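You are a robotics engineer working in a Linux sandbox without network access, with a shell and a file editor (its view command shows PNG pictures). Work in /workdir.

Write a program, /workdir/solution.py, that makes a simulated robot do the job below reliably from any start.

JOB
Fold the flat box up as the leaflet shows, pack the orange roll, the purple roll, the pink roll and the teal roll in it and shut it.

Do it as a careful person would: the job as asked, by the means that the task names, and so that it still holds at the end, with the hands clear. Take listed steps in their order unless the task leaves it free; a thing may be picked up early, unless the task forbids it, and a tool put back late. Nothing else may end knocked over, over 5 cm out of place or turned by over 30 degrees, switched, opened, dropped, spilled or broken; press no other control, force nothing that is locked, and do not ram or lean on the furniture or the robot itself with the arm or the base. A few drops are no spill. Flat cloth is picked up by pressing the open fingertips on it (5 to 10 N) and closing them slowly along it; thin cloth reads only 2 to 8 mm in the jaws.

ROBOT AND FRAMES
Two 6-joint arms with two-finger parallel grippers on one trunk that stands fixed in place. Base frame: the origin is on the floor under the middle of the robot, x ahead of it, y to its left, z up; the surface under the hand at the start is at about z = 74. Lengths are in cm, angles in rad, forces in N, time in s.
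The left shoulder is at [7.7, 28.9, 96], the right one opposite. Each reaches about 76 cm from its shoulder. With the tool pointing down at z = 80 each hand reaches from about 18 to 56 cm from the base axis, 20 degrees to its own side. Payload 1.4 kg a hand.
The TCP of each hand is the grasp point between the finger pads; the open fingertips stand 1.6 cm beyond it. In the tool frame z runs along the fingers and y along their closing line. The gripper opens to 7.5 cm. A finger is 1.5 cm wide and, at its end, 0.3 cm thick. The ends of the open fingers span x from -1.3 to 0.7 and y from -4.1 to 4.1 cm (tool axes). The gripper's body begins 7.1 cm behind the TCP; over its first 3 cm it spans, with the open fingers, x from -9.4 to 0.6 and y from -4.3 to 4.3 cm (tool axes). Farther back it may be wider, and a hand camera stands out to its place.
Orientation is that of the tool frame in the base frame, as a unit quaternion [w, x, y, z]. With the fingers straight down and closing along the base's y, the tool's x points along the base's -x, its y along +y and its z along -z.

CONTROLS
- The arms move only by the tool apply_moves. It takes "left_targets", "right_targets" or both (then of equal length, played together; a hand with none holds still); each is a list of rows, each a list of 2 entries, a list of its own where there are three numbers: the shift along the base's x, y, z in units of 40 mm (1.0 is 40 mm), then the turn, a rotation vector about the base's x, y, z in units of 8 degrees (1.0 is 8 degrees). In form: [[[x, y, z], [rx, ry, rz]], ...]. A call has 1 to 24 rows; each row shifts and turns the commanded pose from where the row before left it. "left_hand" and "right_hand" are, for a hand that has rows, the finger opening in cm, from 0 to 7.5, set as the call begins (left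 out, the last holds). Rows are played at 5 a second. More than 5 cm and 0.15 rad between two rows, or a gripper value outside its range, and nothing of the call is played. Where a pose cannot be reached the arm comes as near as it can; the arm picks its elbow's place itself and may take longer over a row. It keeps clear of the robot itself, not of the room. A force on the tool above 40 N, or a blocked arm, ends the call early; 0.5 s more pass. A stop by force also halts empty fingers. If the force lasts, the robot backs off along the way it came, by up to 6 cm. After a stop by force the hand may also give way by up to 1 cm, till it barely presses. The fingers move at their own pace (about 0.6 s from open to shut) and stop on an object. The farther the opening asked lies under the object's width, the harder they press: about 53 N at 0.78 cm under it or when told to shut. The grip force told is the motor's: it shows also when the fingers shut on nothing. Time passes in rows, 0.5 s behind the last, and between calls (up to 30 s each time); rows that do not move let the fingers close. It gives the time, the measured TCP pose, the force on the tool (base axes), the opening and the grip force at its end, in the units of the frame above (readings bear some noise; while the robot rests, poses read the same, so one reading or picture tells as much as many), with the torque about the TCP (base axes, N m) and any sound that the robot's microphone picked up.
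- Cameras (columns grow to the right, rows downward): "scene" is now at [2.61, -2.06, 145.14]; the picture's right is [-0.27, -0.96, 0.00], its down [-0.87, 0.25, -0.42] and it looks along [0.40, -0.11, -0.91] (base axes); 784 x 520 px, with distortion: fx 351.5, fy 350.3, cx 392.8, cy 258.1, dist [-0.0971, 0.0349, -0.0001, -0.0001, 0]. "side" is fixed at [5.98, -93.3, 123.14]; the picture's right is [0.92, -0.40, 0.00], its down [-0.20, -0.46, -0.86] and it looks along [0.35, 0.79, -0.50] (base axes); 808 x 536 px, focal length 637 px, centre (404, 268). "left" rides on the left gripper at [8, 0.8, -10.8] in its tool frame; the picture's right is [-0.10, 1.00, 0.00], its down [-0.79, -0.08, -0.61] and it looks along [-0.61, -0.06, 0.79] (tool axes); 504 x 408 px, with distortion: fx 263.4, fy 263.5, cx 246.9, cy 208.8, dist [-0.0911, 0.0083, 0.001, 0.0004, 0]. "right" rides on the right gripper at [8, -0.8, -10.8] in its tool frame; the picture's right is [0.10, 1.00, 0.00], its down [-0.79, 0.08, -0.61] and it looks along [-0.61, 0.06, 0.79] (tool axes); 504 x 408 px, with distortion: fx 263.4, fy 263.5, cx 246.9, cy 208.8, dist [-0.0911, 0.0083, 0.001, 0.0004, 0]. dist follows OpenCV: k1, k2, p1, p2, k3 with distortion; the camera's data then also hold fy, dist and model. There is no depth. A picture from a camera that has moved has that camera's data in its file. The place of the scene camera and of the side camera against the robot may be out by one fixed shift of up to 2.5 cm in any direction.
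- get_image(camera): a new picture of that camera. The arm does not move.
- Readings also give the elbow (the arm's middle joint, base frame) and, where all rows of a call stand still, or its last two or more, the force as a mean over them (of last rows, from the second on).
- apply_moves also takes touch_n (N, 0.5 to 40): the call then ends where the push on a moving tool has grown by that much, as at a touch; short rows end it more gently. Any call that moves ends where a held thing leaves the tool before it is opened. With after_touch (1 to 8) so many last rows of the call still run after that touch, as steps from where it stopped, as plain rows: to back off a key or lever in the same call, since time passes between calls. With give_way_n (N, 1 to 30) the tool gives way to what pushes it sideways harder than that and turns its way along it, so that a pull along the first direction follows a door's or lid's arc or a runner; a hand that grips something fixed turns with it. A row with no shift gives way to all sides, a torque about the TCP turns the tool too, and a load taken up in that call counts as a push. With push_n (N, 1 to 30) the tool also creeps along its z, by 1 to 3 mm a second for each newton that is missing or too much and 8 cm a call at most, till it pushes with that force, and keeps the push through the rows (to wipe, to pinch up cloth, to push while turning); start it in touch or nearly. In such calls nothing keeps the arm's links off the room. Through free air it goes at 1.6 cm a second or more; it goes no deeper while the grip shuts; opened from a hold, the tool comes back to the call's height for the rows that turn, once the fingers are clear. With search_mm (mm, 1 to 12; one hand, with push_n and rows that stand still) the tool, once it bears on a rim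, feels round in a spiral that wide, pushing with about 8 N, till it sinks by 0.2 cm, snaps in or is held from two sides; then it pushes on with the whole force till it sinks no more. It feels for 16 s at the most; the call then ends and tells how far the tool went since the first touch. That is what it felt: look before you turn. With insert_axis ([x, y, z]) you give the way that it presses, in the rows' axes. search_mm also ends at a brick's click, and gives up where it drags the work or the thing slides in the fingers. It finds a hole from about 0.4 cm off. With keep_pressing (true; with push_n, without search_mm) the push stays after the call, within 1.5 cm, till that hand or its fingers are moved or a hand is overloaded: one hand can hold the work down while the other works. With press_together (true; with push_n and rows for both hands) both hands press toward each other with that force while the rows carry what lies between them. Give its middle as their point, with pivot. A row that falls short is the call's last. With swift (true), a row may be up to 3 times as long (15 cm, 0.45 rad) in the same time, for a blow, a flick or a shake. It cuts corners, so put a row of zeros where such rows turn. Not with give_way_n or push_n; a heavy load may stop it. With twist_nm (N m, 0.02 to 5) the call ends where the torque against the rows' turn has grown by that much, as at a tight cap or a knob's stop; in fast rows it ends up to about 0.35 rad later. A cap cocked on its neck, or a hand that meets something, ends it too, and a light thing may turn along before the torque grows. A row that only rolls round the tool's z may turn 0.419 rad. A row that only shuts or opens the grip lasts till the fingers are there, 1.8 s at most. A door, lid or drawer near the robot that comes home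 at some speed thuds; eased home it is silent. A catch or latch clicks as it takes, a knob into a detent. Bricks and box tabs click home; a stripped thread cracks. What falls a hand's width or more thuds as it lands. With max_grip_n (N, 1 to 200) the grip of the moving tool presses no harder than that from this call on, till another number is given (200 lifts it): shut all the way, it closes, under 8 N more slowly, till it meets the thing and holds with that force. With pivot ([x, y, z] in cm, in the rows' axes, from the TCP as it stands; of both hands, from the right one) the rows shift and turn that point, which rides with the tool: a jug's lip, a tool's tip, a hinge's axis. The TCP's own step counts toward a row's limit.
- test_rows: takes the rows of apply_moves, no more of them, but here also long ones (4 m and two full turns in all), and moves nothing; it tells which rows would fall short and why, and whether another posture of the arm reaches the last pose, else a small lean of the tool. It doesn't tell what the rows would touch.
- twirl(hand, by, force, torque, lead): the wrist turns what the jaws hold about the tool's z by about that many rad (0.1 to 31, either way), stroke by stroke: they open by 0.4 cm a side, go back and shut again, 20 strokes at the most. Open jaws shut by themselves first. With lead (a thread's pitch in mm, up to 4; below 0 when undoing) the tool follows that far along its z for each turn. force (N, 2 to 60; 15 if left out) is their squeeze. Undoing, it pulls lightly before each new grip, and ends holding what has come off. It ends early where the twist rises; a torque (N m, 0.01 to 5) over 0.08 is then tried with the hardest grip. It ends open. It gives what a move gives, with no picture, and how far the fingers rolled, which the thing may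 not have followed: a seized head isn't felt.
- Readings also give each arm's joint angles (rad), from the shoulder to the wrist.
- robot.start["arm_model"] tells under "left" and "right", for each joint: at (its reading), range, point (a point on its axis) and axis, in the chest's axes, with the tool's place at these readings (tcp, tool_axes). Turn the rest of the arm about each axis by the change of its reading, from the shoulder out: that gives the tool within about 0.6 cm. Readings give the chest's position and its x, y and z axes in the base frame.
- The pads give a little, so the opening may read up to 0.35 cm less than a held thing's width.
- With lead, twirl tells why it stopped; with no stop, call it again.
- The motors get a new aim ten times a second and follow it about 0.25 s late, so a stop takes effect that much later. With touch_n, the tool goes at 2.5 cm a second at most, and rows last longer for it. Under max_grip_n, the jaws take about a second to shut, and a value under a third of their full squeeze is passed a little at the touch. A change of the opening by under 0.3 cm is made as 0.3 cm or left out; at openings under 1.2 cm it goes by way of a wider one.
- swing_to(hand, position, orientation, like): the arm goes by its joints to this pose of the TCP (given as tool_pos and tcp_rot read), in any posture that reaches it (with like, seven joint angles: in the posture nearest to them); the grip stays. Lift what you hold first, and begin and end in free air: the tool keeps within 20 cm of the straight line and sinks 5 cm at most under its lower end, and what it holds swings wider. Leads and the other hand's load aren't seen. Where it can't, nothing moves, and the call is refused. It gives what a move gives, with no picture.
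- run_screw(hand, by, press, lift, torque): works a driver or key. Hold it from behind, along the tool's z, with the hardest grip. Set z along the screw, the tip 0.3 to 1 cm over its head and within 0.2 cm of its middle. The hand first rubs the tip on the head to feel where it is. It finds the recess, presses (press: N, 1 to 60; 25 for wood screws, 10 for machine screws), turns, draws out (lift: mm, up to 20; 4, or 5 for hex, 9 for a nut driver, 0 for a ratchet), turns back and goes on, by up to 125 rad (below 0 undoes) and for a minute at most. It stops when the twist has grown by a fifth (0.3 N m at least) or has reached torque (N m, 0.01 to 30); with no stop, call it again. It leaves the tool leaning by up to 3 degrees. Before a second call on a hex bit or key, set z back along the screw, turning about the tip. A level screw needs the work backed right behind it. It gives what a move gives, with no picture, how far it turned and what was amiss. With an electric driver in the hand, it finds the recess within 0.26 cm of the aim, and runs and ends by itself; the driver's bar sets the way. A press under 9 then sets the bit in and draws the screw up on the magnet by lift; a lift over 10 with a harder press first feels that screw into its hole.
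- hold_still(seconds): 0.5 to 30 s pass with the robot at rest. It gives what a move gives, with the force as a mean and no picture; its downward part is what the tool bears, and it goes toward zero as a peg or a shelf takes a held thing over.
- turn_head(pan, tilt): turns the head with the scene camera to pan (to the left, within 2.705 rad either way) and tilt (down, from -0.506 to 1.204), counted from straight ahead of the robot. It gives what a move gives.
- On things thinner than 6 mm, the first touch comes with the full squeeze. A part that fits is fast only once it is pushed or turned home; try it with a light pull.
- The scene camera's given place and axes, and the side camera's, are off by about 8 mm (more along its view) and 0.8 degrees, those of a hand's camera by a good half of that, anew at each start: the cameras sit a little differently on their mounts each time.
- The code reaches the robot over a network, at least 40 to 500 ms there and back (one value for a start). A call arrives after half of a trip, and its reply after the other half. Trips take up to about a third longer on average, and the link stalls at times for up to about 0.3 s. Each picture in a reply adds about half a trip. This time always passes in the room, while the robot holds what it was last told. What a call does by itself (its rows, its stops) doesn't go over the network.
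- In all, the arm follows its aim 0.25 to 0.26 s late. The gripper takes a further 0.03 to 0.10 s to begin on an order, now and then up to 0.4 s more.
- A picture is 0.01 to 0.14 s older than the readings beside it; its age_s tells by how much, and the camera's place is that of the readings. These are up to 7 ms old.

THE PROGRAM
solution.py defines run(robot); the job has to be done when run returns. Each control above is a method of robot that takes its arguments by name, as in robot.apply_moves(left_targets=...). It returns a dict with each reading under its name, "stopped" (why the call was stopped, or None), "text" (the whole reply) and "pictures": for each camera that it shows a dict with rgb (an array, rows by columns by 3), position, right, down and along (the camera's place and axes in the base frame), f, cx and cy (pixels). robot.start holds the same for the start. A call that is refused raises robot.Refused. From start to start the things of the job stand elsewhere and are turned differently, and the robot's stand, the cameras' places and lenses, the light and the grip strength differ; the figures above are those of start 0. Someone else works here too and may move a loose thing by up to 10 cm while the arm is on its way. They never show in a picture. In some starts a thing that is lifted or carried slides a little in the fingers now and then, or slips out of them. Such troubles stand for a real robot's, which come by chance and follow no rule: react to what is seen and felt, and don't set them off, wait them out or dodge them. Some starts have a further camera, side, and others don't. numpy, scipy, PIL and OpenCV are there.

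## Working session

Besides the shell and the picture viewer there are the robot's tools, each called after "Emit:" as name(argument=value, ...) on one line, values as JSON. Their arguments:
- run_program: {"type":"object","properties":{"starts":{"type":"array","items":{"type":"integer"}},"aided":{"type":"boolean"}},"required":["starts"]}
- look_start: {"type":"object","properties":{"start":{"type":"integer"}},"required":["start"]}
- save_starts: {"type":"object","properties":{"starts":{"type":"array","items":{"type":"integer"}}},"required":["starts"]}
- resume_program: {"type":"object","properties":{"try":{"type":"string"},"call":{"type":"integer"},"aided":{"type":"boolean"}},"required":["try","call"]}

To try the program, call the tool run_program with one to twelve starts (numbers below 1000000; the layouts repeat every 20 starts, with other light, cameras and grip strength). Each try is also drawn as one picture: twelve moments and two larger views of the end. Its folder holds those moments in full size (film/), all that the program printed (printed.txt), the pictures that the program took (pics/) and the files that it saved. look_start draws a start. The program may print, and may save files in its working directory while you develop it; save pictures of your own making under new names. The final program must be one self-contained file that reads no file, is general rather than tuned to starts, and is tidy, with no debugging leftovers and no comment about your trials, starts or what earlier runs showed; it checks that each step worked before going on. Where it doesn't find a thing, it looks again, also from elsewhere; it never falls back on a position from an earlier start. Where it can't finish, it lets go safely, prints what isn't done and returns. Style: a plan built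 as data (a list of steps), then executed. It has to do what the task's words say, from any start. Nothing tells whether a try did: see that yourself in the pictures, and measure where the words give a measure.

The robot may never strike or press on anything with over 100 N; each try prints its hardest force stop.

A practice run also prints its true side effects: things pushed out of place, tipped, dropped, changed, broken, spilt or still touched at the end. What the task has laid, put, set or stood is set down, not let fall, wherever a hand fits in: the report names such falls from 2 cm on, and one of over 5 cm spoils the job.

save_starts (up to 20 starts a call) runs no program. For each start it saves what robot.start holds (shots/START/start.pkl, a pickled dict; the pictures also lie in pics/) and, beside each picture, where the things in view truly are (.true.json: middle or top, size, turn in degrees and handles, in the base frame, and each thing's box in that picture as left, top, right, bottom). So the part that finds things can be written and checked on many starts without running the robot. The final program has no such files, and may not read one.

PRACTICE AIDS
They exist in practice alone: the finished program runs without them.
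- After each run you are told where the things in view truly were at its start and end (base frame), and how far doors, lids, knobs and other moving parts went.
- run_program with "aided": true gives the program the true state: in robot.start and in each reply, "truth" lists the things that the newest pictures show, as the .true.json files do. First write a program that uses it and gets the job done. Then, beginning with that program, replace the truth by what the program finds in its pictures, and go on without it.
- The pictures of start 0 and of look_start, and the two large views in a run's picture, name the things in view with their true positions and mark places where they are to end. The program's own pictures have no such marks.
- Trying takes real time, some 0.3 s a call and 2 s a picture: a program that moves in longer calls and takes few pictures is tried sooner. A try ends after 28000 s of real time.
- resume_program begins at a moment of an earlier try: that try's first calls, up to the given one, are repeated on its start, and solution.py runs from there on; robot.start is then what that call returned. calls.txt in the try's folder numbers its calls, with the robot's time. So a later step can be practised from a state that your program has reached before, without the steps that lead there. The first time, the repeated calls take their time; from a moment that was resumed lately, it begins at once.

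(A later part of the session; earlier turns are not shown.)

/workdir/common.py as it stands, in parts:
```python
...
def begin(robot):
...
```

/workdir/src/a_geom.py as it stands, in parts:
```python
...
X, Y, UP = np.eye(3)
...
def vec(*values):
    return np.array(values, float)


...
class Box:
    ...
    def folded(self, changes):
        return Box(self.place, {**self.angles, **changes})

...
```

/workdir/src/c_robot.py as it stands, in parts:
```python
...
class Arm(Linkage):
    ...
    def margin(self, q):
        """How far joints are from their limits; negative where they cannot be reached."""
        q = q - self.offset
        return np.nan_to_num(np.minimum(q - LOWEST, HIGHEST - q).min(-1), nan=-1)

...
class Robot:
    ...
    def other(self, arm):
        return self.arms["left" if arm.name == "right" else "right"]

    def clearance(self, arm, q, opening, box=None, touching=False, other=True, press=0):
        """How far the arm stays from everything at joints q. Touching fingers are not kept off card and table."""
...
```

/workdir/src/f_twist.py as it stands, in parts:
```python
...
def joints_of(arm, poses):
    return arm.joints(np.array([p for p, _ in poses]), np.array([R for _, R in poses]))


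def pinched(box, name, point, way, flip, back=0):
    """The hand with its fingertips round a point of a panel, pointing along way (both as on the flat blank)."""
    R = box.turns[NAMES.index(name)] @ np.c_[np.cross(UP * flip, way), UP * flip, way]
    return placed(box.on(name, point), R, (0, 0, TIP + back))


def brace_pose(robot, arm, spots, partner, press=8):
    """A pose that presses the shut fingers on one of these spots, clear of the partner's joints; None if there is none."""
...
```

```bash
cd /workdir && cat src/e_roll.py src/f_twist.py src/g_front.py
```

```text
# ---------------------------------------------------------------- folding a panel off the table

CREASE_SPRING = 0.069    # N cm / degree for each cm of crease
CREASE_LENGTH = {name: 3.5 if "ear" in name else 15 if "wing" in name else 14.4 if name == "flap" else 16 for name in NAMES}
WIDTH = {"far side": 3.92, "near side": 3.92, "front wall": 3.89, "wall top": .68, "inner wall": 3.71,
         "back wall": 3.92, "lid": 16.27, "flap": 3.1}


def springs_back_to(angle):
    return np.maximum(.6 * (angle - 13), 0)


def crease_torque(name, angle, rest):
    return CREASE_SPRING * CREASE_LENGTH[name] * (angle - max(rest, springs_back_to(angle)))


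class Section:
    """A hand in a cut across a chain of panels. Points are (out, up) from the first crease, which lies on the table."""

    def __init__(self, robot, arm, chain, along, lean, flip):
        self.robot, self.arm, self.chain = robot, arm, chain
        self.along, self.lean, self.flip = along, lean, flip
        self.widths = np.array([WIDTH[name] for name in chain])
        self.aim()

    def aim(self):
        middle, self.axis = self.robot.box.crease(self.chain[0])
        self.axis = unit(self.axis * [1, 1, 0])
        self.middle, self.out = middle + self.axis * self.along, np.cross(UP, self.axis)
        self.rests = np.array([self.robot.box.angles[name] for name in self.chain])

    def point(self, out, up):
        return self.middle + self.out * out + UP * up

    def pose(self, point, roll, side=0, back=0):
        """The hand with its fingertips' line through point, which lies side cm outward of the jaws' middle."""
        R = tool(self.out, roll, self.lean, self.flip)
        corner = .55 * np.sign(self.lean * self.flip)
        return placed(self.point(*(point + back * vec(-sin(roll), cos(roll)))), R, (corner, self.flip * side, TIP))

    def load(self, pose, point, force, twist=0):
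        """A force (out, up) at a point, and a torque that folds."""
        return wrench(self.out * force[0] + UP * force[1], self.point(*point) - pose[0]) + np.r_[0, 0, 0, self.axis * twist]

    def bent(self, total):
        """The creases' angles where they share alike in raising the last panel to this angle."""
        return self.rests + (total - self.rests.sum()) / len(self.chain)

    def corners(self, angles):
        slopes = np.cumsum(angles)
        return np.cumsum(np.c_[np.r_[0, self.widths * cos(slopes)], np.r_[0, self.widths * sin(slopes)]], 0)

    def edge(self, angles):
        """The lower rim of the last panel's edge."""
        return self.corners(angles)[-1] + HALF * vec(sin(sum(angles)), -cos(sum(angles)))

    def bending(self, pose, angles, press):
        """The load that holds the creases at these angles, pressing the first one down if it can."""
        levers = np.c_[self.corners(angles)[:-1, ::-1] * [1, -1], np.ones(len(angles))]
        torques = [crease_torque(*each) for each in zip(self.chain, angles, self.rests)]
        *force, twist = np.linalg.lstsq(np.r_[levers, self.firm * np.eye(3)[:2]], [*torques, 0, -self.firm * press], rcond=None)[0]
        return self.load(pose, (0, 0), force, twist)

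    firm = 100

    def edge_grip(self, inset, roll, depth):
        """With the thumb inset from the crease and the edge depth up the other pad: angle, opening and thumb's place."""
        thumb = vec(-inset, HALF + .28 * sin(max(roll, 0)))
        totals = np.arange(0, 120, 1.)
        out, up = (np.array([self.edge(self.bent(total)) for total in totals]) - thumb).T
        i = np.abs(up * cos(roll) - out * sin(roll) - depth).argmin()
        return totals[i], out[i] * cos(roll) + up[i] * sin(roll), thumb

    def pinch(self, angles, roll, depth, back=0):
        """With the edge depth up the outer pad and the inner fingertip on the panel: the pose and the opening."""
        slant = min(sum(angles) - roll, 90)
        opening = (depth * cos(slant) + 2 * HALF) / sin(slant)
        return self.pose(self.edge(angles), roll, opening / 2, back - depth), opening

    def room(self, poses, opening, press=5):
        """For each pose how well the arm takes it; negative if it does not."""
        q = self.arm.joints(np.array([p for p, _ in poses]), np.array([R for _, R in poses]))
        return np.minimum(self.arm.margin(q) * 10 - .5, self.robot.clearance(self.arm, q, opening, touching=True, other=False, press=press) - .3)


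def sections(robot, chain, alongs=(0, -3, 3), leans=(0, -10, 10, -20, 20, -30, 30)):
    return [Section(robot, arm, chain, along, lean, flip)
            for arm in robot.arms.values() for along in alongs for lean in leans for flip in (1, -1)]


def crack(robot, chain):
    """Lift a panel off the table: one finger presses behind its crease while the other squeezes its edge upward."""
    press, squeeze, inward = 22, 11, 3
    rolls = np.arange(-4, 27, 6.)
    model = sections(robot, chain, (0,), (0,))[0]
    out, up = model.edge(model.rests)
    inset, depth, width = 6.6 - out, np.clip(up, 0, 1.5), model.widths.sum()
    grips = {roll: model.edge_grip(inset, roll, depth) for roll in rolls}

    def pose(cut, roll, back=0):
        return cut.pose(grips[roll][2], roll, -grips[roll][1] / 2, back)

    def rate(cut):
        room = cut.room([pose(cut, rolls[0], 7)] + [pose(cut, roll) for roll in rolls], WIDE, press).min()
        return room if room < 0 else min(room, 1.5) + 1 - abs(cut.lean) / 45 - abs(cut.along) / 20

    cut = choose(sections(robot, chain), rate, f"lift the {chain[-1]}")
    arm, roll = cut.arm, rolls[0]
    _, opening, thumb = grips[roll]
    note("crack", chain, arm.name, cut.along, cut.lean, cut.flip)
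    robot.make_way(arm, [pose(cut, roll, 7), pose(cut, rolls[-1])])
    robot.travel(arm, pose(cut, roll, 7), WIDE)
    robot.look(arm.name)
    cut.aim()
    robot.move(arm, cut.pose(thumb, roll, -opening / 2 - .15, 1.2), step=1, wait=1)
    robot.settle(arm, .25)
    cut.middle += UP * robot.land(arm, cut.pose(thumb, roll, -opening / 2 - .15))
    down = pose(cut, roll)
    robot.move(arm, down, load=cut.load(down, thumb, (0, -2)), grip=opening - .1, squeeze=20, wait=3)
    for share in (.5, 1):
        robot.move(arm, load=cut.load(down, thumb, (0, -press * share)), wait=3)
    robot.move(arm, load=cut.load(down, thumb, (-inward, -press)), grip=opening - 1.5, squeeze=squeeze, wait=3)
    for roll in rolls[1:]:
        squeeze = min(squeeze + 2.5, 18)
        total, opening, thumb = grips[roll]
        lift = crease_torque(chain[0], cut.bent(total)[0], cut.rests[0]) / width + 1
        twist = opening * (lift - squeeze * sin(total - roll)) / cos(total - roll)
        robot.move(arm, pose(cut, roll), swing=3.1, load=cut.load(pose(cut, roll), thumb, (-inward, -press), twist),
                   grip=0, squeeze=squeeze, wait=1)
    roll = rolls[len(rolls) // 2]
    back = pose(cut, roll)
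    robot.move(arm, back, swing=7, load=cut.load(back, thumb, (0, -.7 * press)), grip=arm.opening + .5, wait=1)
    robot.move(arm, load=cut.load(back, thumb, (0, -1)), grip=min(WIDE, arm.opening + 1), wait=3)
    robot.move(arm, pose(cut, roll, 4), step=1.2)
    robot.box = robot.box.folded(dict(zip(chain, np.maximum(cut.rests, springs_back_to(cut.bent(min(total, 36)))))))
    return cut


def take_edge(robot, cut, roll, depth, closed, press):
    """Straddle a raised edge and shut the jaws on it, while the panel rises to the angles closed."""
    arm = cut.arm
    robot.travel(arm, cut.pinch(cut.rests, roll, depth, depth + 5)[0], 6)
    robot.look(arm.name)
    cut.aim()
    pose, opening = cut.pinch(cut.rests, roll, depth)
    robot.move(arm, cut.pinch(cut.rests, roll, depth, depth + 1)[0], step=1, grip=opening + 1.2, wait=1)
    robot.settle(arm, .25)
    if cut.edge(cut.rests)[1] - depth * cos(roll) < .4:
        cut.middle += UP * robot.land(arm, pose)
    else:
        robot.move(arm, pose, step=.4, wait=2)
    for share in (1 / 3, 2 / 3, 1):
        cut.middle += UP * .1
        angles = cut.rests + (closed - cut.rests) * share
        pose, opening = cut.pinch(angles, roll, depth)
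        robot.move(arm, pose, load=cut.bending(pose, angles, press), grip=opening * (opening > 1.2), squeeze=200, step=.6, wait=2)


def steer(robot, cut, start, end, depth, press, wait=0):
    """Bend a pinched panel's chain from one set of angles to another."""
    count = max(1, int(np.ceil(max(np.abs(np.cumsum(end - start)).max() / 20, np.linalg.norm(cut.edge(end) - cut.edge(start)) / 5))))
    for i in range(count):
        stages = [start + (end - start) * (i + share) / count for share in (.25, .5, .75, 1)]
        poses = [cut.pinch(angles, sum(angles) - 90, depth)[0] for angles in stages]
        robot.move(cut.arm, *poses, swing=9, step=3, load=cut.bending(poses[-1], stages[-1], press), wait=wait * (i == count - 1))
        cut.rests = np.maximum(cut.rests, springs_back_to(stages[-1]))


def curl(robot, chain, most=165):
    """Pinch a raised panel and turn it over, so that it springs back to a steep angle."""
    press, rolls = 5, np.arange(-25, most - 89, 5.)

    def depth_at(cut, roll):
        return min(2.2, (cut.edge(cut.rests)[1] + HALF) / cos(roll), (cut.widths[-1] - .6) * sin(cut.rests.sum() - roll))

    def rate(cut):
        turning = cut.room([cut.pinch(cut.bent(90 + roll), roll, 2)[0] for roll in rolls], 1)
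        entering = cut.room([cut.pinch(cut.rests, roll, depth_at(cut, roll), back)[0] for roll in rolls[:6] for back in (0, 6)], 6)
        starts = np.flatnonzero(np.minimum(turning[:6], entering.reshape(-1, 2).min(1)) > 0)
        if not len(starts):
            return -1
        first = starts[np.abs(rolls[starts] - np.clip(cut.rests.sum() - 40, -25, 0)).argmin()]
        cut.rolls = rolls[first], rolls[first + np.argmax(np.r_[turning[first:], -1] < 0) - 1]
        return cut.rolls[1] - .4 * max(cut.rolls[0] - cut.rests.sum() + 40, 0) - abs(cut.lean) / 6 - abs(cut.along) / 3

    cut = choose(sections(robot, chain), rate, f"turn the {chain[-1]} over")
    arm, (first, last) = cut.arm, cut.rolls
    depth = depth_at(cut, first)
    note("curl", chain, arm.name, cut.along, cut.lean, cut.flip, cut.rolls, round(depth, 1))
    closed, over = cut.bent(90 + first), cut.bent(90 + last)
    robot.make_way(arm, [cut.pinch(cut.bent(90 + roll), roll, depth, back)[0] for roll in (first, last / 2, last) for back in (0, 7)])
    take_edge(robot, cut, first, depth, closed, press)
    steer(robot, cut, closed, over, depth, press, wait=2)
    eased = cut.bent(max(cut.rests.sum(), 90 + first))
    steer(robot, cut, over, eased, depth, 1, wait=1)
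    robot.move(arm, grip=3, wait=3)
    robot.move(arm, cut.pinch(eased, sum(eased) - 90, depth, depth + 4)[0], step=1.2, grip=4)
    robot.box = robot.box.folded(dict(zip(chain, cut.rests)))
    return cut


# ---------------------------------------------------------------- folding a raised panel, with the other hand holding the box

def joints_of(arm, poses):
    return arm.joints(np.array([p for p, _ in poses]), np.array([R for _, R in poses]))


def pinched(box, name, point, way, flip, back=0):
    """The hand with its fingertips round a point of a panel, pointing along way (both as on the flat blank)."""
    R = box.turns[NAMES.index(name)] @ np.c_[np.cross(UP * flip, way), UP * flip, way]
    return placed(box.on(name, point), R, (0, 0, TIP + back))


def brace_pose(robot, arm, spots, partner, press=8):
    """A pose that presses the shut fingers on one of these spots, clear of the partner's joints; None if there is none."""
    if robot.bracing is arm and robot.clearance(arm, arm.goal, 0, touching=True, other=partner) > 0:
        return arm.pose(arm.goal)
    slants = [(0, 0), (20, 0), (-20, 0), (35, 0), (-35, 0), (0, 20), (0, -20), (0, -40), (25, -25), (-25, -25), (45, 0), (-45, 0)]
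    options = [(placed(robot.box.at((*spot, 2 * HALF)), tool(turn(UP, heading) @ X, *slant)), np.hypot(*slant))
               for spot in spots for heading in range(0, 360, 30) for slant in slants]
    q = np.array([joints_of(arm, [lifted(pose, by) for pose, _ in options]) for by in (0, 5)])
    ratings = np.minimum(arm.margin(q).min(0) * 10 - .6, 2)
    for i in np.flatnonzero(ratings > 0):
        ratings[i] = min(ratings[i], robot.clearance(arm, q[:, i], 0, touching=True, other=partner, press=press).min())
    ratings += (ratings > 0) * (1 - np.array([slant for _, slant in options]) / 50)
    return options[ratings.argmax()][0] if ratings.max() > 0 else None


def brace(robot, arm, pose, press=8):
    """Hold the box down with one hand."""
    if pose is None:
        raise Failed("no way to hold the box")
    if robot.bracing is arm and np.allclose(pose[0], arm.pose(arm.goal)[0]):
        return
    let_go(robot)
    note("brace", arm.name, ((pose[0] + TIP * pose[1][:, 2] - robot.box.origin) @ robot.box.R).round(1), (pose[1][:, 2] @ robot.box.R).round(1))
    robot.make_way(arm, [pose, lifted(pose, 6)])
    robot.travel(arm, lifted(pose, 5), 0)
    pose = lifted(pose, robot.land(arm, pose))
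    robot.move(arm, pose, load=wrench(-UP * press, TIP * pose[1][:, 2]), wait=3)
    robot.bracing = arm


def let_go(robot):
    arm, robot.bracing = robot.bracing, None
    if arm:
        robot.move(arm, wait=2)
        robot.move(arm, lifted(arm.pose(arm.goal), 5), step=1.2)


def twist(robot, name, grips, held, most, spots):
    """Pinch a panel at one of the grips (point, way, flip, cost) and turn it over its crease.

    held gives the angles at which the creases that carry the panel are kept meanwhile.
    """
    rest = robot.box.angles[name]
    angles = np.arange(most, rest - 1, -7.5)[::-1]
    boxes = [robot.box.folded({**held, name: angle}) for angle in angles]

    def astride(box, grip, R, back):
        return placed(box.on(name, grip[0]), R, (0, 0, TIP + back))

    def span(arm, grip):
        poses = [pinched(box, name, *grip[:3]) for box in boxes]
        q = joints_of(arm, poses + [astride(robot.box, grip, R, 6) for _, R in poses[:5]])
        room = np.minimum(arm.margin(q) * 10 - .6, robot.clearance(arm, q, 3, touching=True, other=False) - .5)
        for first in np.flatnonzero(np.minimum(room[:5], room[len(poses):]) > 0)[:1]:
            end = first + np.argmax(np.r_[room[first:len(poses)], -1] < 0)
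            if angles[end - 1] > 13 + rest / .6 + 15:
                rating = angles[end - 1] - 2 * first - 5 * grip[3] - 8 * (robot.bracing is arm)
                yield rating, arm, grip, angles[first:end], poses[first:end]

    options = [option for arm in robot.arms.values() for grip in grips for option in span(arm, grip)]
    for _, arm, grip, angles, poses in sorted(options, key=lambda option: -option[0])[:8]:
        above = astride(robot.box, grip, poses[0][1], 6)
        hold = brace_pose(robot, robot.other(arm), spots, joints_of(arm, [above, lifted(poses[-1], 5)] + poses[::4]))
        if hold is not None:
            break
    else:
        raise Failed(f"no way to turn the {name}")
    note("twist", name, arm.name, *grip, angles[[0, -1]])
    brace(robot, robot.other(arm), hold)
    robot.travel(arm, above, 5.5)
    robot.look(arm.name)
    box = robot.box
    poses = [pinched(box.folded({**held, name: angle}), name, *grip[:3]) for angle in angles]
    robot.move(arm, astride(box, grip, poses[0][1], 3), step=1, wait=1)
    robot.settle(arm, .3)
    robot.move(arm, astride(box, grip, poses[0][1], 0), step=.7, wait=1)
    robot.move(arm, poses[0], step=.5, grip=0, squeeze=200, wait=4)
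    axis = box.folded(held).crease(name)[1]
    for i in range(1, len(poses), 5):
        end = min(i + 5, len(poses))
        robot.move(arm, *poses[i:end], swing=8, load=np.r_[0, 0, 0, axis * crease_torque(name, angles[end - 1], rest)],
                   wait=2 * (end == len(poses)))
    robot.box = box.folded({name: max(rest, springs_back_to(angles[-1]))})
    back = [pose for pose, angle in zip(poses, angles) if angle >= robot.box.angles[name]][::-1]
    robot.move(arm, *back, astride(robot.box, grip, back[-1][1], 0), swing=8, wait=1)
    robot.move(arm, grip=3, wait=3)
    robot.move(arm, astride(robot.box, grip, back[-1][1], 3.5), step=1.2)


def fold_ear(robot, name):
    side, end = np.sign(PANELS[name][1])
    grips = []
    for slant in (0, -15, 15):
        way = vec(-side * cos(slant), end * sin(slant), 0)
        for flip in (1, -1):
            roomy = np.cross(UP * flip, way)[1] * end < 0
            if slant <= 15 * roomy:
                grips.append((vec(side * (10.2 if roomy else 10.5), end * (10.7 if roomy else 11.4), 0), way, flip, abs(slant) / 10 + (not roomy)))
    twist(robot, name, grips, {PANELS[name][0]: 90}, 150, [(-6 * side, 15), (0, 15), (-5 * side, -5), (-5 * side, -18)])


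FRONT = ["front wall", "wall top", "inner wall"]

# Rolling the front wall: the three creases' angles, the jaws' opening and the force (out, up) on the card.
ROLLING = [((45, 28, 27), 4.5, (-4.5, -1)), ((60, 30, 28), 4.5, (-5.5, -3)), ((75, 35, 31), 4.5, (-5.5, -6)),
           ((87, 40, 35), 4.5, (-4.5, -8)), ((87, 50, 43), 4.5, (-3, -11)), ((84, 62, 54), 4.2, (-1, -13)),
           ((84, 70, 62), 3.0, (-1, -12)), ((86, 76, 68), 2.3, (-1, -10)), ((88, 82, 78), 1.6, (0, -7)), ((90, 90, 90), 1.0, (0, -3))]


def roll_front(robot):
    """Push the front wall up and over with one finger, catch it behind with the other, and squeeze the tabs home."""

    def fingertip(cut, angles):
        total = sum(angles)
        return cut.corners(angles)[2] + 2.6 * vec(cos(total), sin(total)) + HALF * vec(sin(total), -cos(total))

    def pose(cut, point, opening):
        return cut.pose(point, 0, -opening / 2 - .1 * (opening > 2))

    def poses(cut):
        outside = cut.edge(cut.rests) + vec(1.2, -1.3)
        return [pose(cut, outside + vec(0, 7), 4.5), pose(cut, outside, 4.5)] + [pose(cut, fingertip(cut, a), o) for a, o, _ in ROLLING]

    def rate(cut):
        room = cut.room(poses(cut), 4.5, 12).min()
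        return room if room < 0 else min(room, 1) + 3 * (cut.arm.name == "left") + 2 - abs(cut.lean) / 20 - abs(cut.along) / 10

    cut = choose(sections(robot, FRONT, (0, -1.5, 1.5)), rate, "roll the front wall")
    arm = cut.arm
    note("roll", arm.name, cut.along, cut.lean, cut.flip)
    holder = robot.other(arm)
    brace(robot, holder, brace_pose(robot, holder, [(0, -6), (0, -11), (0, -17)], joints_of(arm, poses(cut)[::2]), 14), 14)
    robot.travel(arm, poses(cut)[0], 4.5)
    robot.look(arm.name)
    cut.aim()
    robot.move(arm, poses(cut)[1], step=1, wait=1)
    robot.settle(arm, .3)
    for (angles, opening, force), goal in zip(ROLLING, poses(cut)[2:]):
        twist = 45 * (opening < 4)
        robot.move(arm, goal, step=.5, grip=opening, squeeze=200, load=cut.load(goal, (0, 0) if twist else fingertip(cut, angles), force, twist), wait=2)
        if not twist:
            robot.correct(arm)
            robot.move(arm, load=arm.load, wait=2)
    robot.move(arm, grip=0, load=arm.load, wait=5)
    robot.api.get_image(camera=arm.name)
    arm.trim *= 0
    robot.move(arm, wait=3)
    robot.move(arm, grip=3, wait=3)
    robot.move(arm, lifted(goal, 8), step=1.2)
    robot.box = robot.box.folded(dict.fromkeys(FRONT + ["far side", "near side", "far front ear", "near front ear"], 90))
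```

```bash
cd /workdir && cat devbot.py common.py e23.py e24.py mock.py mk.sh l.sh p.sh dv.py mont.py; ls runs | tail -5; ls start0/pics; nproc; free -g
```

```text
# ======== dev harness
import pickle,glob,sys,traceback
np.set_printoptions(precision=2,suppress=True,linewidth=200)
TRUE={'left side':'far side','right side':'near side','left front ear':'far front ear','right front ear':'near front ear','left back ear':'far back ear','right back ear':'near back ear','left lid wing':'far wing','right lid wing':'near wing','lid flap':'flap'}
class Api:
    def __init__(s,r): s.r=r; s.start=r.start; s.T={}; s.n=0; s.t=r.start['time_s']; s.see(r.start); s.ex=None; s.keys=set()
    def see(s,o):
        s.fresh=set()
        for t in o.get('truth') or []:
            n=t['name'].replace('flat box ',''); n=TRUE.get(n,n); s.T[n]=t; s.fresh.add(n)
    def __getattr__(s,name):
        def f(**k):
            s.k=k; o=getattr(s.r,name)(**k); s.n+=1; s.see(o); s.t=o.get('time_s',s.t); s.o=o
            if o.get('stopped'): print('STOP',s.n,o['stopped'][:110])
            ex=[l for l in o['text'].split('\n') if l.split(':')[0] not in o and l.strip()] if name=='apply_moves' else s.ex
            if ex and ex!=s.ex: print('TEXT',s.n,[l[:200] for l in ex[:3]])
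            s.ex=ex
            for key in o:
                if key not in s.start and key not in('stopped','text','truth') and 'stop' not in key and 'mean' not in key and 'allow' not in key and (key not in s.keys or 'reach' in key): s.keys.add(key); print('KEY',s.n,key,str(o[key])[:200])
            if o.get('sound'): print('SOUND',s.n,o['sound'])
            return o
        return f
HIST={}
def save(r,tag=''):
    st=dict(arms={h:{k:v for k,v in a.__dict__.items()} for h,a in r.arms.items()},box=r.box and (r.box.place,r.box.angles),rest={k:v for k,v in r.__dict__.items() if k not in('api','arms','box','seen','bracing')},bracing=r.bracing and r.bracing.name,n=r.api.n,T=r.api.T)
    HIST[r.api.t]=pickle.dumps(st); pickle.dump(HIST,open('state.pkl','wb'))
    if tag: print(f'== {tag}: call {r.api.n}')
def boot(robot):
    if robot.start['time_s']==0: r=Robot(Api(robot))
    else:
        r=Robot.__new__(Robot); r.api=Api(robot); r.arms={h:Arm.__new__(Arm) for h in HANDS}
        H=pickle.load(open(glob.glob(f'/workdir/runs/{RESUME}*/state.pkl')[0],'rb')); HIST.update({t:v for t,v in H.items() if t<=robot.start['time_s']+.7})
        st=pickle.loads(HIST[max(HIST)]); assert abs(max(HIST)-robot.start['time_s'])<1.5,(max(HIST),robot.start['time_s'])
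        for h,a in st['arms'].items(): r.arms[h].__dict__.update({'unsure':False,**a})
        r.box=st['box'] and Box(*st['box']); r.__dict__.update(st['rest']); r.bracing=r.arms.get(st.get('bracing')); r.api.n=st['n']; r.api.T={**st['T'],**r.api.T}
    globals()["CUR"]=r; return r
def truebox(r):
    T=r.api.T; b=T['flat box']
    return Box([*b['centre'][:2],(b['yaw']+360)%360-180],{n:T[n]['now'] if n in T else 0. for n in NAMES[1:]})
def say(r,tag,arm=None,parts=(),extra=''):
    T=r.api.T; out=f'{r.api.n} {tag}:'
    if arm:
        p,R=arm.now; g=arm.pose(arm.goal)
        out+=f' dp{((p-g[0])@r.box.R).round(1)} dr{(np.degrees(rotation_vector(R@g[1].T))@r.box.R).round(0)} F{(arm.felt[:3]@r.box.R).round(0)} o{arm.opening:.2f} g{arm.squeeze:.0f}'
    out+=' | '+' '.join(f"{n}={T[n]['now']:.0f}{'' if n in r.api.fresh else '*'}/{r.box.angles[n]:.0f}" for n in parts if n in T)
    if 'flat box' in T: b=truebox(r); out+=f" B{b.place[:2]}{b.place[2]:.0f}/{r.box.place.round(1)}"
    print(out,extra)
_bf=best_fit
def best_fit(view,box,prior,loose,ranges):
    if not globals().get('MOCK') and 'flat box' in CUR.api.T:
        d={k:v for k,v in view.__dict__.items() if k not in('brown','light')}
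        pickle.dump((d,box.place,box.angles,prior,loose,ranges,truebox(CUR).angles,CUR.api.fresh),open(f'look_{CUR.api.n:03d}.pkl','wb'))
    return _bf(view,box,prior,loose,ranges)
SHORT={'far side':'fs','near side':'ns','far front ear':'ffe','near front ear':'nfe','far back ear':'fbe','near back ear':'nbe','front wall':'fw','wall top':'wt','inner wall':'iw','back wall':'bw','lid':'lid','far wing':'fwg','near wing':'nwg','flap':'flap'}
_take=Robot.take; LAST={}
def V(v,d=1): return ','.join(f'{x:.{d}f}'.replace('-0.0','0.0') if d else str(int(round(x))) for x in v)
def take(r,reply):
    _take(r,reply); api=r.api; fr=[f for f in traceback.extract_stack()[:-1] if f.name not in('play','move','<module>')][-1]
    out=f'{api.n} {fr.name}:{fr.lineno}'; B=r.box.R if r.box else np.eye(3)
    for h,a in r.arms.items():
        if h+'_targets' in api.k or api.k.get('hand')==h:
            p,R=a.now; g=a.pose(a.goal)
            out+=f' {h[0].upper()}{len(api.k.get(h+"_targets",[]))} e{V((p+TIP*R[:,2]-g[0]-TIP*g[1][:,2])@B)} r{V(np.degrees(rotation_vector(R@g[1].T))@B,0)} F{V(a.felt[:3]@B,0)} T{V(a.felt[3:]@B,0)} o{a.opening:.1f}g{a.squeeze:.0f}'
    ch=[n for n in SHORT if n in api.T and abs(api.T[n]['now']-LAST.get(n,0))>.9]; LAST.update({n:api.T[n]['now'] for n in ch})
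    out+=' | '+' '.join(f'{SHORT[n]}{LAST[n]:.0f}' for n in ch)
    if 'flat box' in api.T:
        b=truebox(r).place
        if np.abs((b-LAST.get('b',0))*[1,1,.3]).max()>.25: out+=' B'+V(b); LAST['b']=b
    open('log.txt','a').write(out+'\n'); return reply
Robot.take=take
def note(*a): print(*a); print('#',*a,file=open('log.txt','a'))
def snap(r,fit,name=None):
    view,box=fit.view,fit.box
    s=1.3; im=cv2.resize(view.rgb[:,:,::-1],None,fx=s,fy=s); P,N,O=card_edges(view,box)
    if len(P):
        off,ok=edge_offsets(view,P,N,3)
        for u,o,k in zip(view.project(P),off,ok): cv2.circle(im,tuple(int(v) for v in (u+.5)*s),1,(0,255,0) if k and abs(o)<1.5 else (0,0,255),-1)
    cv2.imwrite(f'fit_{r.api.n:03d}{name or ""}.png',im)
def calibrate(r,arm,spots):
    for (x,y,z),head,roll,lean in spots:
        opts=[placed(r.box.at((x+dx,y+dy,z)),tool(turn(UP,head+dh)@Y,roll,lean+dl)) for dx in (0,-4,4) for dy in (0,5) for dh in (0,-25,25) for dl in (0,-15,-30,-45,15)]
        ok=[o for o in opts if merit(r,arm,[o])>1]
        r.travel(arm,ok[0],WIDE); f=r.look(arm.name,slid=0); snap(r,f)
        note('cal',arm.name,f'{np.degrees(arm.offset).round(1)} {f.change[:3]} {np.degrees(f.change[3:]).round(1)} {f.agree}/{f.count}')
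def drag(r,arm,goal):
    a=r.box; b=Box(goal,a.angles); R=tool(Y)
    def P(box,h,z): return placed(box.at((0,0,z)),turn(UP,box.place[2]+h)@R)
    h=choose((0,30,-30,60,-60,90,-90),lambda h:merit(r,arm,[P(a,h,4),P(a,h,.3),P(b,h,.3)]),'drag')
    r.travel(arm,P(a,h,3),WIDE); r.move(arm,P(a,h,.3),step=.5,load=wrench(-UP*5),wait=2)
    way=unit(b.origin-a.origin)
    r.move(arm,P(b,h,.3),step=.5,swing=2,load=wrench(-UP*5+way*2),wait=2)
    r.move(arm,load=wrench(-UP*2),wait=2); r.move(arm,P(b,h,9),step=1); r.box=b; r.look(arm.name,slid=1.5)
def sync(r,tag=''):
    "take the truth for the box"
    if globals().get('MOCK'): save(r,tag); return
    r.api.hold_still(seconds=.5) if 0 else None
    t=truebox(r); d=t.place-r.box.place
    note(tag,' '.join(f'{SHORT[n]}{t.angles[n]:.0f}/{r.box.angles[n]:.0f}' for n in SHORT if t.angles[n]>1 or r.box.angles[n]>1),'slid',d.round(1))
    r.box=t; save(r,tag)
def begin(robot):
    r=boot(robot); R=r.arms['right']; L=r.arms['left']
    if not r.box:
        r.box=truebox(r); r.doubt[:3,:3]=np.diag(vec(1,1,2)**2)
        r.leaflet=vec(r.api.T['label roll tray']['centre'][0]+17,0,74),vec(-.866,0,.5)
        r.low_things=[(vec(*t['centre']),3.5,76.8) for n,t in r.api.T.items() if n.endswith(' roll')]
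        r.park(R)
        calibrate(r,L,[((0,6,14),-50,0,-15),((0,8,9),0,-20,0),((0,8,9),-110,15,-20)]); r.park(L)
        calibrate(r,R,[((2,0,16),0,0,0),((0,-4,8),90,15,0),((-2,-8,8),-60,-20,0),((0,-18,9),0,15,-20)])
        drag(r,R,(36,-16,-10)); save(r,'dragged')
    return r,R,L
RESUME="044"
def run(robot):
    r,R,L=begin(robot)
    for name in ('far back ear','near back ear','near front ear','far front ear'):
        if r.box.angles[name]<60: fold_ear(r,name); sync(r,'ear')
    let_go(r); save(r,'ears')
    for k in range(4):
        th=sum(r.box.angles[n] for n in FRONT)
        if th>50: break
        if th<11: crack(r,FRONT[1:])
        else: curl(r,FRONT,155)
        sync(r,'front')
    if th>50: roll_front(r); sync(r,'rolled')
RESUME="044"
def run(robot):
    r,R,L=begin(robot)
    tr=Robot.travel
    def t(self,arm,*a,**k):
        if self.bracing is L:
            for nm,q in (('goal',L.goal),('told',L.joints(*L.told))):
                c,rad=L.balls(q,0); d=block_distance(c,*PLATFORM)-rad; i=d.argmin(); print(nm,i,c[i].round(1),d[i],np.degrees(q).round(),L.pose(q)[0])
            sys.exit()
        return tr(self,arm,*a,**k)
    Robot.travel=t
    fold_ear(r,'far front ear')
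"""Dry run without physics: renders the box that the program believes in. usage: mock.py start | mock.py run call"""
import sys,pickle,json,glob,os,copy,numpy as np,cv2
from scipy.spatial.transform import Rotation as Rt
G={'__name__':'sol'}; exec(compile(open('/workdir/solution.py').read(),'solution.py','exec'),G)
def frames():
    import types
    f=sys._getframe()
    while f: yield types.SimpleNamespace(name=f.f_code.co_name,f_locals=f.f_locals); f=f.f_back
class Mock:
    Refused=Exception
    def __init__(s,i):
        s.start=st=pickle.load(open(f'/workdir/shots/{i}/start.pkl','rb')); T={}
        for f in glob.glob(f'/workdir/shots/{i}/pics/*.true.json'):
            for t in json.load(open(f))['things']: T[t['name']]=t
        st['truth']=list(T.values()); s.o={k:copy.deepcopy(v) for k,v in st.items() if k not in('pictures','truth','arm_model')}; s.o['text']=''
        s.P={h:(np.array(st[h+'_tool_pos']),Rt.from_quat(np.roll(st[h+'_tcp_rot'],-1)).as_matrix()) for h in('left','right')}
    def reply(s):
        r=G.get('CUR')
        for h,a in r.arms.items():
            p,R=a.pose(a.aim); s.P[h]=p,R; s.o[h+'_tool_pos']=list(p); s.o[h+'_tcp_rot']=list(np.roll(Rt.from_matrix(R).as_quat(),1)); s.o[h+'_force']=[0,0,8 if any(f.name=='land' and f.f_locals.get('height',1)<.1 for f in frames()) else 0]; s.o[h+'_torque']=[0,0,0]
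        s.o['time_s']+=1; s.o['stopped']=None; return dict(s.o)
    def apply_moves(s,**k):
        for h in s.P:
            if h+'_hand' in k: assert h+'_targets' in k; s.o[h+'_opening']=k[h+'_hand']
            assert len(k.get(h+'_targets',[]))<=24 and np.isfinite(np.array(k.get(h+'_targets',[0]))).all()
        if os.environ.get('OFF'):
            for h,a in G['CUR'].arms.items():
                if h+'_targets' in k:
                    p,R=a.pose(a.aim); o=a.told[0]-p; l=getattr(s,h,o*0); setattr(s,h,o)
                    if np.linalg.norm(o)>3: print(G['CUR'].api.n+1,len(k[h+'_targets']),o.round(1),'%.1f d%.1f rot%.0f'%(np.linalg.norm(o),np.linalg.norm(o-l),np.degrees(np.linalg.norm(G['rotation_vector'](a.told[1]@R.T)))))
        return s.reply()
    def swing_to(s,**k): return s.reply()
    def hold_still(s,**k): return s.reply()
    def get_image(s,camera):
        r=G['CUR']; pic=dict(s.start['pictures'][camera])
        if camera in s.P:
            a=r.arms[camera]; p,R=a.pose(a.aim); C=R@a.camera[1]; pic.update(position=p+R@a.camera[0],right=C[:,0],down=C[:,1],along=C[:,2])
            if len(a.mounts)<5: a.mounts=[np.zeros(3)]*5
        v=G['View'](pic); W,H=v.size
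        if camera in s.P: p,R=a.pose(a.aim+a.offset); v.eye,v.R=p+R@(a.camera[0]+np.median(a.mounts,0)),R@a.camera[1]
        im=np.full((H*2,W*2,3),120,'u1'); b=r.box; Q=[]
        for n,pn in G['PANELS'].items():
            o=np.array(pn[3]); o=np.concatenate([np.linspace(x,y,8)[:-1] for x,y in zip(o,np.roll(o,-1,0))]); F=[b.on(n,np.c_[o,o[:,0]*0+z]) for z in(.15,-.15)]
            F.sort(key=lambda f:-np.linalg.norm(f.mean(0)-v.eye)); Q.append((n!='base',abs(b.angles.get(n,0))>5,-np.linalg.norm(F[0].mean(0)-v.eye),F))
        px=lambda P:np.int32(v.project(P)*2+1)
        for q in sorted(Q,key=lambda q:q[:3]):
            cv2.fillPoly(im,[px(q[3][0])],(50,45,40) if q[1] else (170,135,95)); cv2.fillPoly(im,[px(q[3][1])],(170,135,95))
            if not q[0]:
                for sl in G['SLOTS']: cv2.fillPoly(im,[px(b.on('base',np.c_[sl,[.15]*4]))],(60,60,60))
        pic['rgb']=cv2.resize(im,(int(W),int(H)),interpolation=cv2.INTER_AREA); return dict(pictures={camera:pic},text='',time_s=s.o['time_s'])
os.makedirs('/tmp/mock',exist_ok=True); os.chdir('/tmp/mock'); G['MOCK']=True
m=Mock(int(sys.argv[1]))
if len(sys.argv)>2:
    H=pickle.load(open(glob.glob(f'/workdir/runs/{G["RESUME"]}*/state.pkl')[0],'rb')); t=[t for t,v in H.items() if pickle.loads(v)['n']==int(sys.argv[2])][0]
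    m.start['time_s']=m.o['time_s']=t; m.start['truth']=[]
G['run'](m)
#!/bin/bash
cd /workdir; cat src/[a-y]_*.py devbot.py common.py $1 > solution.py; python3 -m py_compile solution.py
#!/bin/bash
# print the newest run's call log: l.sh [from call] [to call] [run]
d=$(ls -d runs/${3:-*}* | tail -1); awk -v a=${1:-0} -v b=${2:-99999} '$1=="#"{if(n>=a-1&&n<=b)print;next}{n=$1} n>=a&&n<=b' $d/log.txt | cut -c1-${W:-190}
#!/bin/bash
# print the newest run's output compactly
d=$(ls -d runs/${2:-*}* | tail -1); sed -E 's/ B\[[^]]*\][-0-9]*\/\[[^]]*\]//; s/: \| /: /' $d/printed.txt | cut -c1-${W:-170} | sed -n "${1:-1,\$}p"
import pickle,glob,json,sys,time
for f in sorted(glob.glob('/workdir/src/[ab]_*.py')): exec(open(f).read())
np.set_printoptions(precision=2,suppress=True,linewidth=190)
def q2R(q): return Rotation.from_quat([q[1],q[2],q[3],q[0]]).as_matrix()
def draw(view,box,s=1.4):
    im=cv2.resize(view.rgb[:,:,::-1],None,fx=s,fy=s)
    P,N,O=card_edges(view,box)
    if len(P):
        off,ok=edge_offsets(view,P,N,3)
        for u,o,k in zip(view.project(P),off,ok): cv2.circle(im,tuple(int(v) for v in (u+.5)*s),1,(0,255,0) if k and abs(o)<1.5 else (0,0,255),-1)
    return im
def sheet(ims,cols=3,f='v/m.png'):
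    H=max(i.shape[0] for i in ims);W=max(i.shape[1] for i in ims)
    ims=[cv2.copyMakeBorder(i,0,H-i.shape[0],0,W-i.shape[1],0) for i in ims]; ims+=[ims[0]*0]*(-len(ims)%cols)
    cv2.imwrite(f,np.vstack([np.hstack(ims[k:k+cols]) for k in range(0,len(ims),cols)]))
import cv2,numpy as np,glob,sys
# usage: mont.py glob [cols] [crop x0,y0,x1,y1|-] [scale] [idx list]
fs=sorted(glob.glob(sys.argv[1])); cols=int(sys.argv[2]) if len(sys.argv)>2 else 4
if len(sys.argv)>5: fs=eval('fs'+sys.argv[5]) if sys.argv[5][0]=='[' else [fs[int(i)] for i in sys.argv[5].split(',')]
ims=[]
for f in fs:
    im=cv2.imread(f)
    if len(sys.argv)>3 and sys.argv[3]!='-':
        x0,y0,x1,y1=map(int,sys.argv[3].split(','));im=im[y0:y1,x0:x1]
    s=float(sys.argv[4]) if len(sys.argv)>4 else 1
    im=cv2.resize(im,None,fx=s,fy=s,interpolation=cv2.INTER_CUBIC if s>=1 else cv2.INTER_AREA)
    cv2.putText(im,f.split('/')[-1][:-4],(3,14),0,.5,(0,255,255),1);ims.append(im)
H=max(i.shape[0] for i in ims);W=max(i.shape[1] for i in ims)
ims=[cv2.copyMakeBorder(i,0,H-i.shape[0],0,W-i.shape[1],0) for i in ims]
ims+=[ims[0]*0]*(-len(ims)%cols)
cv2.imwrite('v/m.png',np.vstack([np.hstack(ims[k:k+cols]) for k in range(0,len(ims),cols)]))
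041_start18
042_start18
043_start18
044_start18
045_start18
000_left.json
000_left.png
000_right.json
000_right.png
000_scene.json
000_scene.png
000_side.json
000_side.png
2
               total        used        free      shared  buff/cache   available
Mem:               3           0           3           0           0           3
Swap:              0           0           0
```

View /workdir/start0/pics/000_scene.png

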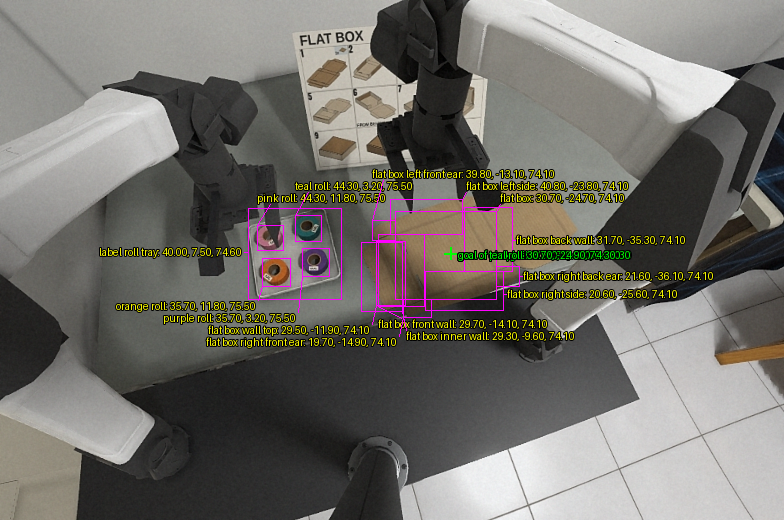

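```bash
cd /workdir && cat > e25.py <<'EOF'
RESUME="044"
def run(robot):
    r,R,L=begin(robot)
    print(r.box.place,{k:round(v) for k,v in r.box.angles.items()},r.leaflet)
    import time
    name='far front ear'
    side,end=1,1
    way=vec(-1,0,0)
    for flip in (1,-1):
      roomy = np.cross(UP * flip, way)[1] * end < 0
      grip=(vec(side * (10.2 if roomy else 10.5), end * (10.7 if roomy else 11.4), 0), way, flip)
      for arm in (R,L):
        angles=np.arange(150,-1,-7.5)[::-1]
        poses=[pinched(r.box.folded({'far side':90,name:a}),name,*grip) for a in angles]
        q=joints_of(arm,poses)
        print(arm.name,flip,roomy,(arm.margin(q)).round(2),r.clearance(arm,q,3,touching=True,other=False).round(1))
        ok=arm.margin(q)>.06
        if ok.sum()<10: continue
        for spot in [(-6,15),(0,15),(-3,15),(-6,11),(-5,-5),(-5,5),(0,-5),(-5,-18),(0,-18),(0,-25),(-5,-25)]:
            t=time.time()
            r.bracing=None
            h=brace_pose(r,r.other(arm),[spot],q[ok][::3])
            print('   ',spot,None if h is None else (h[1][:,2]@r.box.R).round(1),round(time.time()-t,1))
EOF
./mk.sh e25.py && python3 mock.py 18 189
```

```text
[ 34.6 -15.6 -10. ] {'far side': 76, 'near side': 76, 'far front ear': -1, 'near front ear': 80, 'far back ear': 78, 'near back ear': 79, 'front wall': 0, 'wall top': 1, 'inner wall': 0, 'back wall': 0, 'lid': 0, 'far wing': 0, 'near wing': 0, 'flap': 0} (array([56.8,  0. , 74. ]), array([-0.87,  0.  ,  0.5 ]))
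right 1 True [ 0.47  0.5   0.52  0.55  0.58  0.61  0.55  0.42  0.29  0.15  0.01 -0.13 -0.28 -0.43 -0.58 -0.73 -0.89 -1.04 -0.97 -0.81 -0.66] [5.3 5.3 5.3 5.3 5.3 5.3 5.3 5.3 5.3 5.3 5.3 5.3 5.3 5.3 5.3 5.3 5.3 5.3 5.3 5.3 5.3]
    (-6, 15) None 0.1
    (0, 15) None 0.1
    (-3, 15) None 0.1
    (-6, 11) None 0.1
    (-5, -5) None 0.0
    (-5, 5) None 0.1
    (0, -5) None 0.0
    (-5, -18) None 0.0
    (0, -18) None 0.0
    (0, -25) None 0.0
    (-5, -25) None 0.0
left 1 True [ 0.03 -0.12 -0.26 -0.4  -0.55 -0.7  -0.85 -1.   -1.02 -0.87 -0.72 -0.58 -0.43 -0.29 -0.14 -0.    0.13  0.27 -1.   -1.   -1.  ] [5.3 5.3 5.3 5.3 5.3 5.3 5.3 5.3 5.3 5.3 5.3 5.3 5.3 5.3 5.3 5.3 5.3 5.3 5.3 5.3 5.3]
right -1 False [-0.18 -0.05  0.09  0.22  0.35  0.48  0.61  0.61  0.61  0.6   0.6   0.6   0.59  0.59  0.59  0.58  0.58  0.58  0.58  0.58  0.58] [5.3 5.3 5.3 5.3 5.3 5.3 5.3 5.3 5.3 5.3 5.3 5.3 5.3 5.3 5.3 5.3 5.3 5.3 5.3 5.3 5.3]
    (-6, 15) None 0.1
    (0, 15) None 0.1
    (-3, 15) None 0.1
    (-6, 11) None 0.1
    (-5, -5) None 0.0
    (-5, 5) None 0.1
    (0, -5) None 0.0
    (-5, -18) None 0.0
    (0, -18) None 0.0
    (0, -25) None 0.0
    (-5, -25) None 0.0
left -1 False [-1. -1. -1. -1. -1. -1. -1. -1. -1. -1. -1. -1. -1. -1. -1. -1. -1. -1. -1. -1. -1.] [5.3 5.3 5.3 5.3 5.3 5.3 5.3 5.3 5.3 5.3 5.3 5.3 5.3 5.3 5.3 5.3 5.3 5.3 5.3 5.3 5.3]
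```

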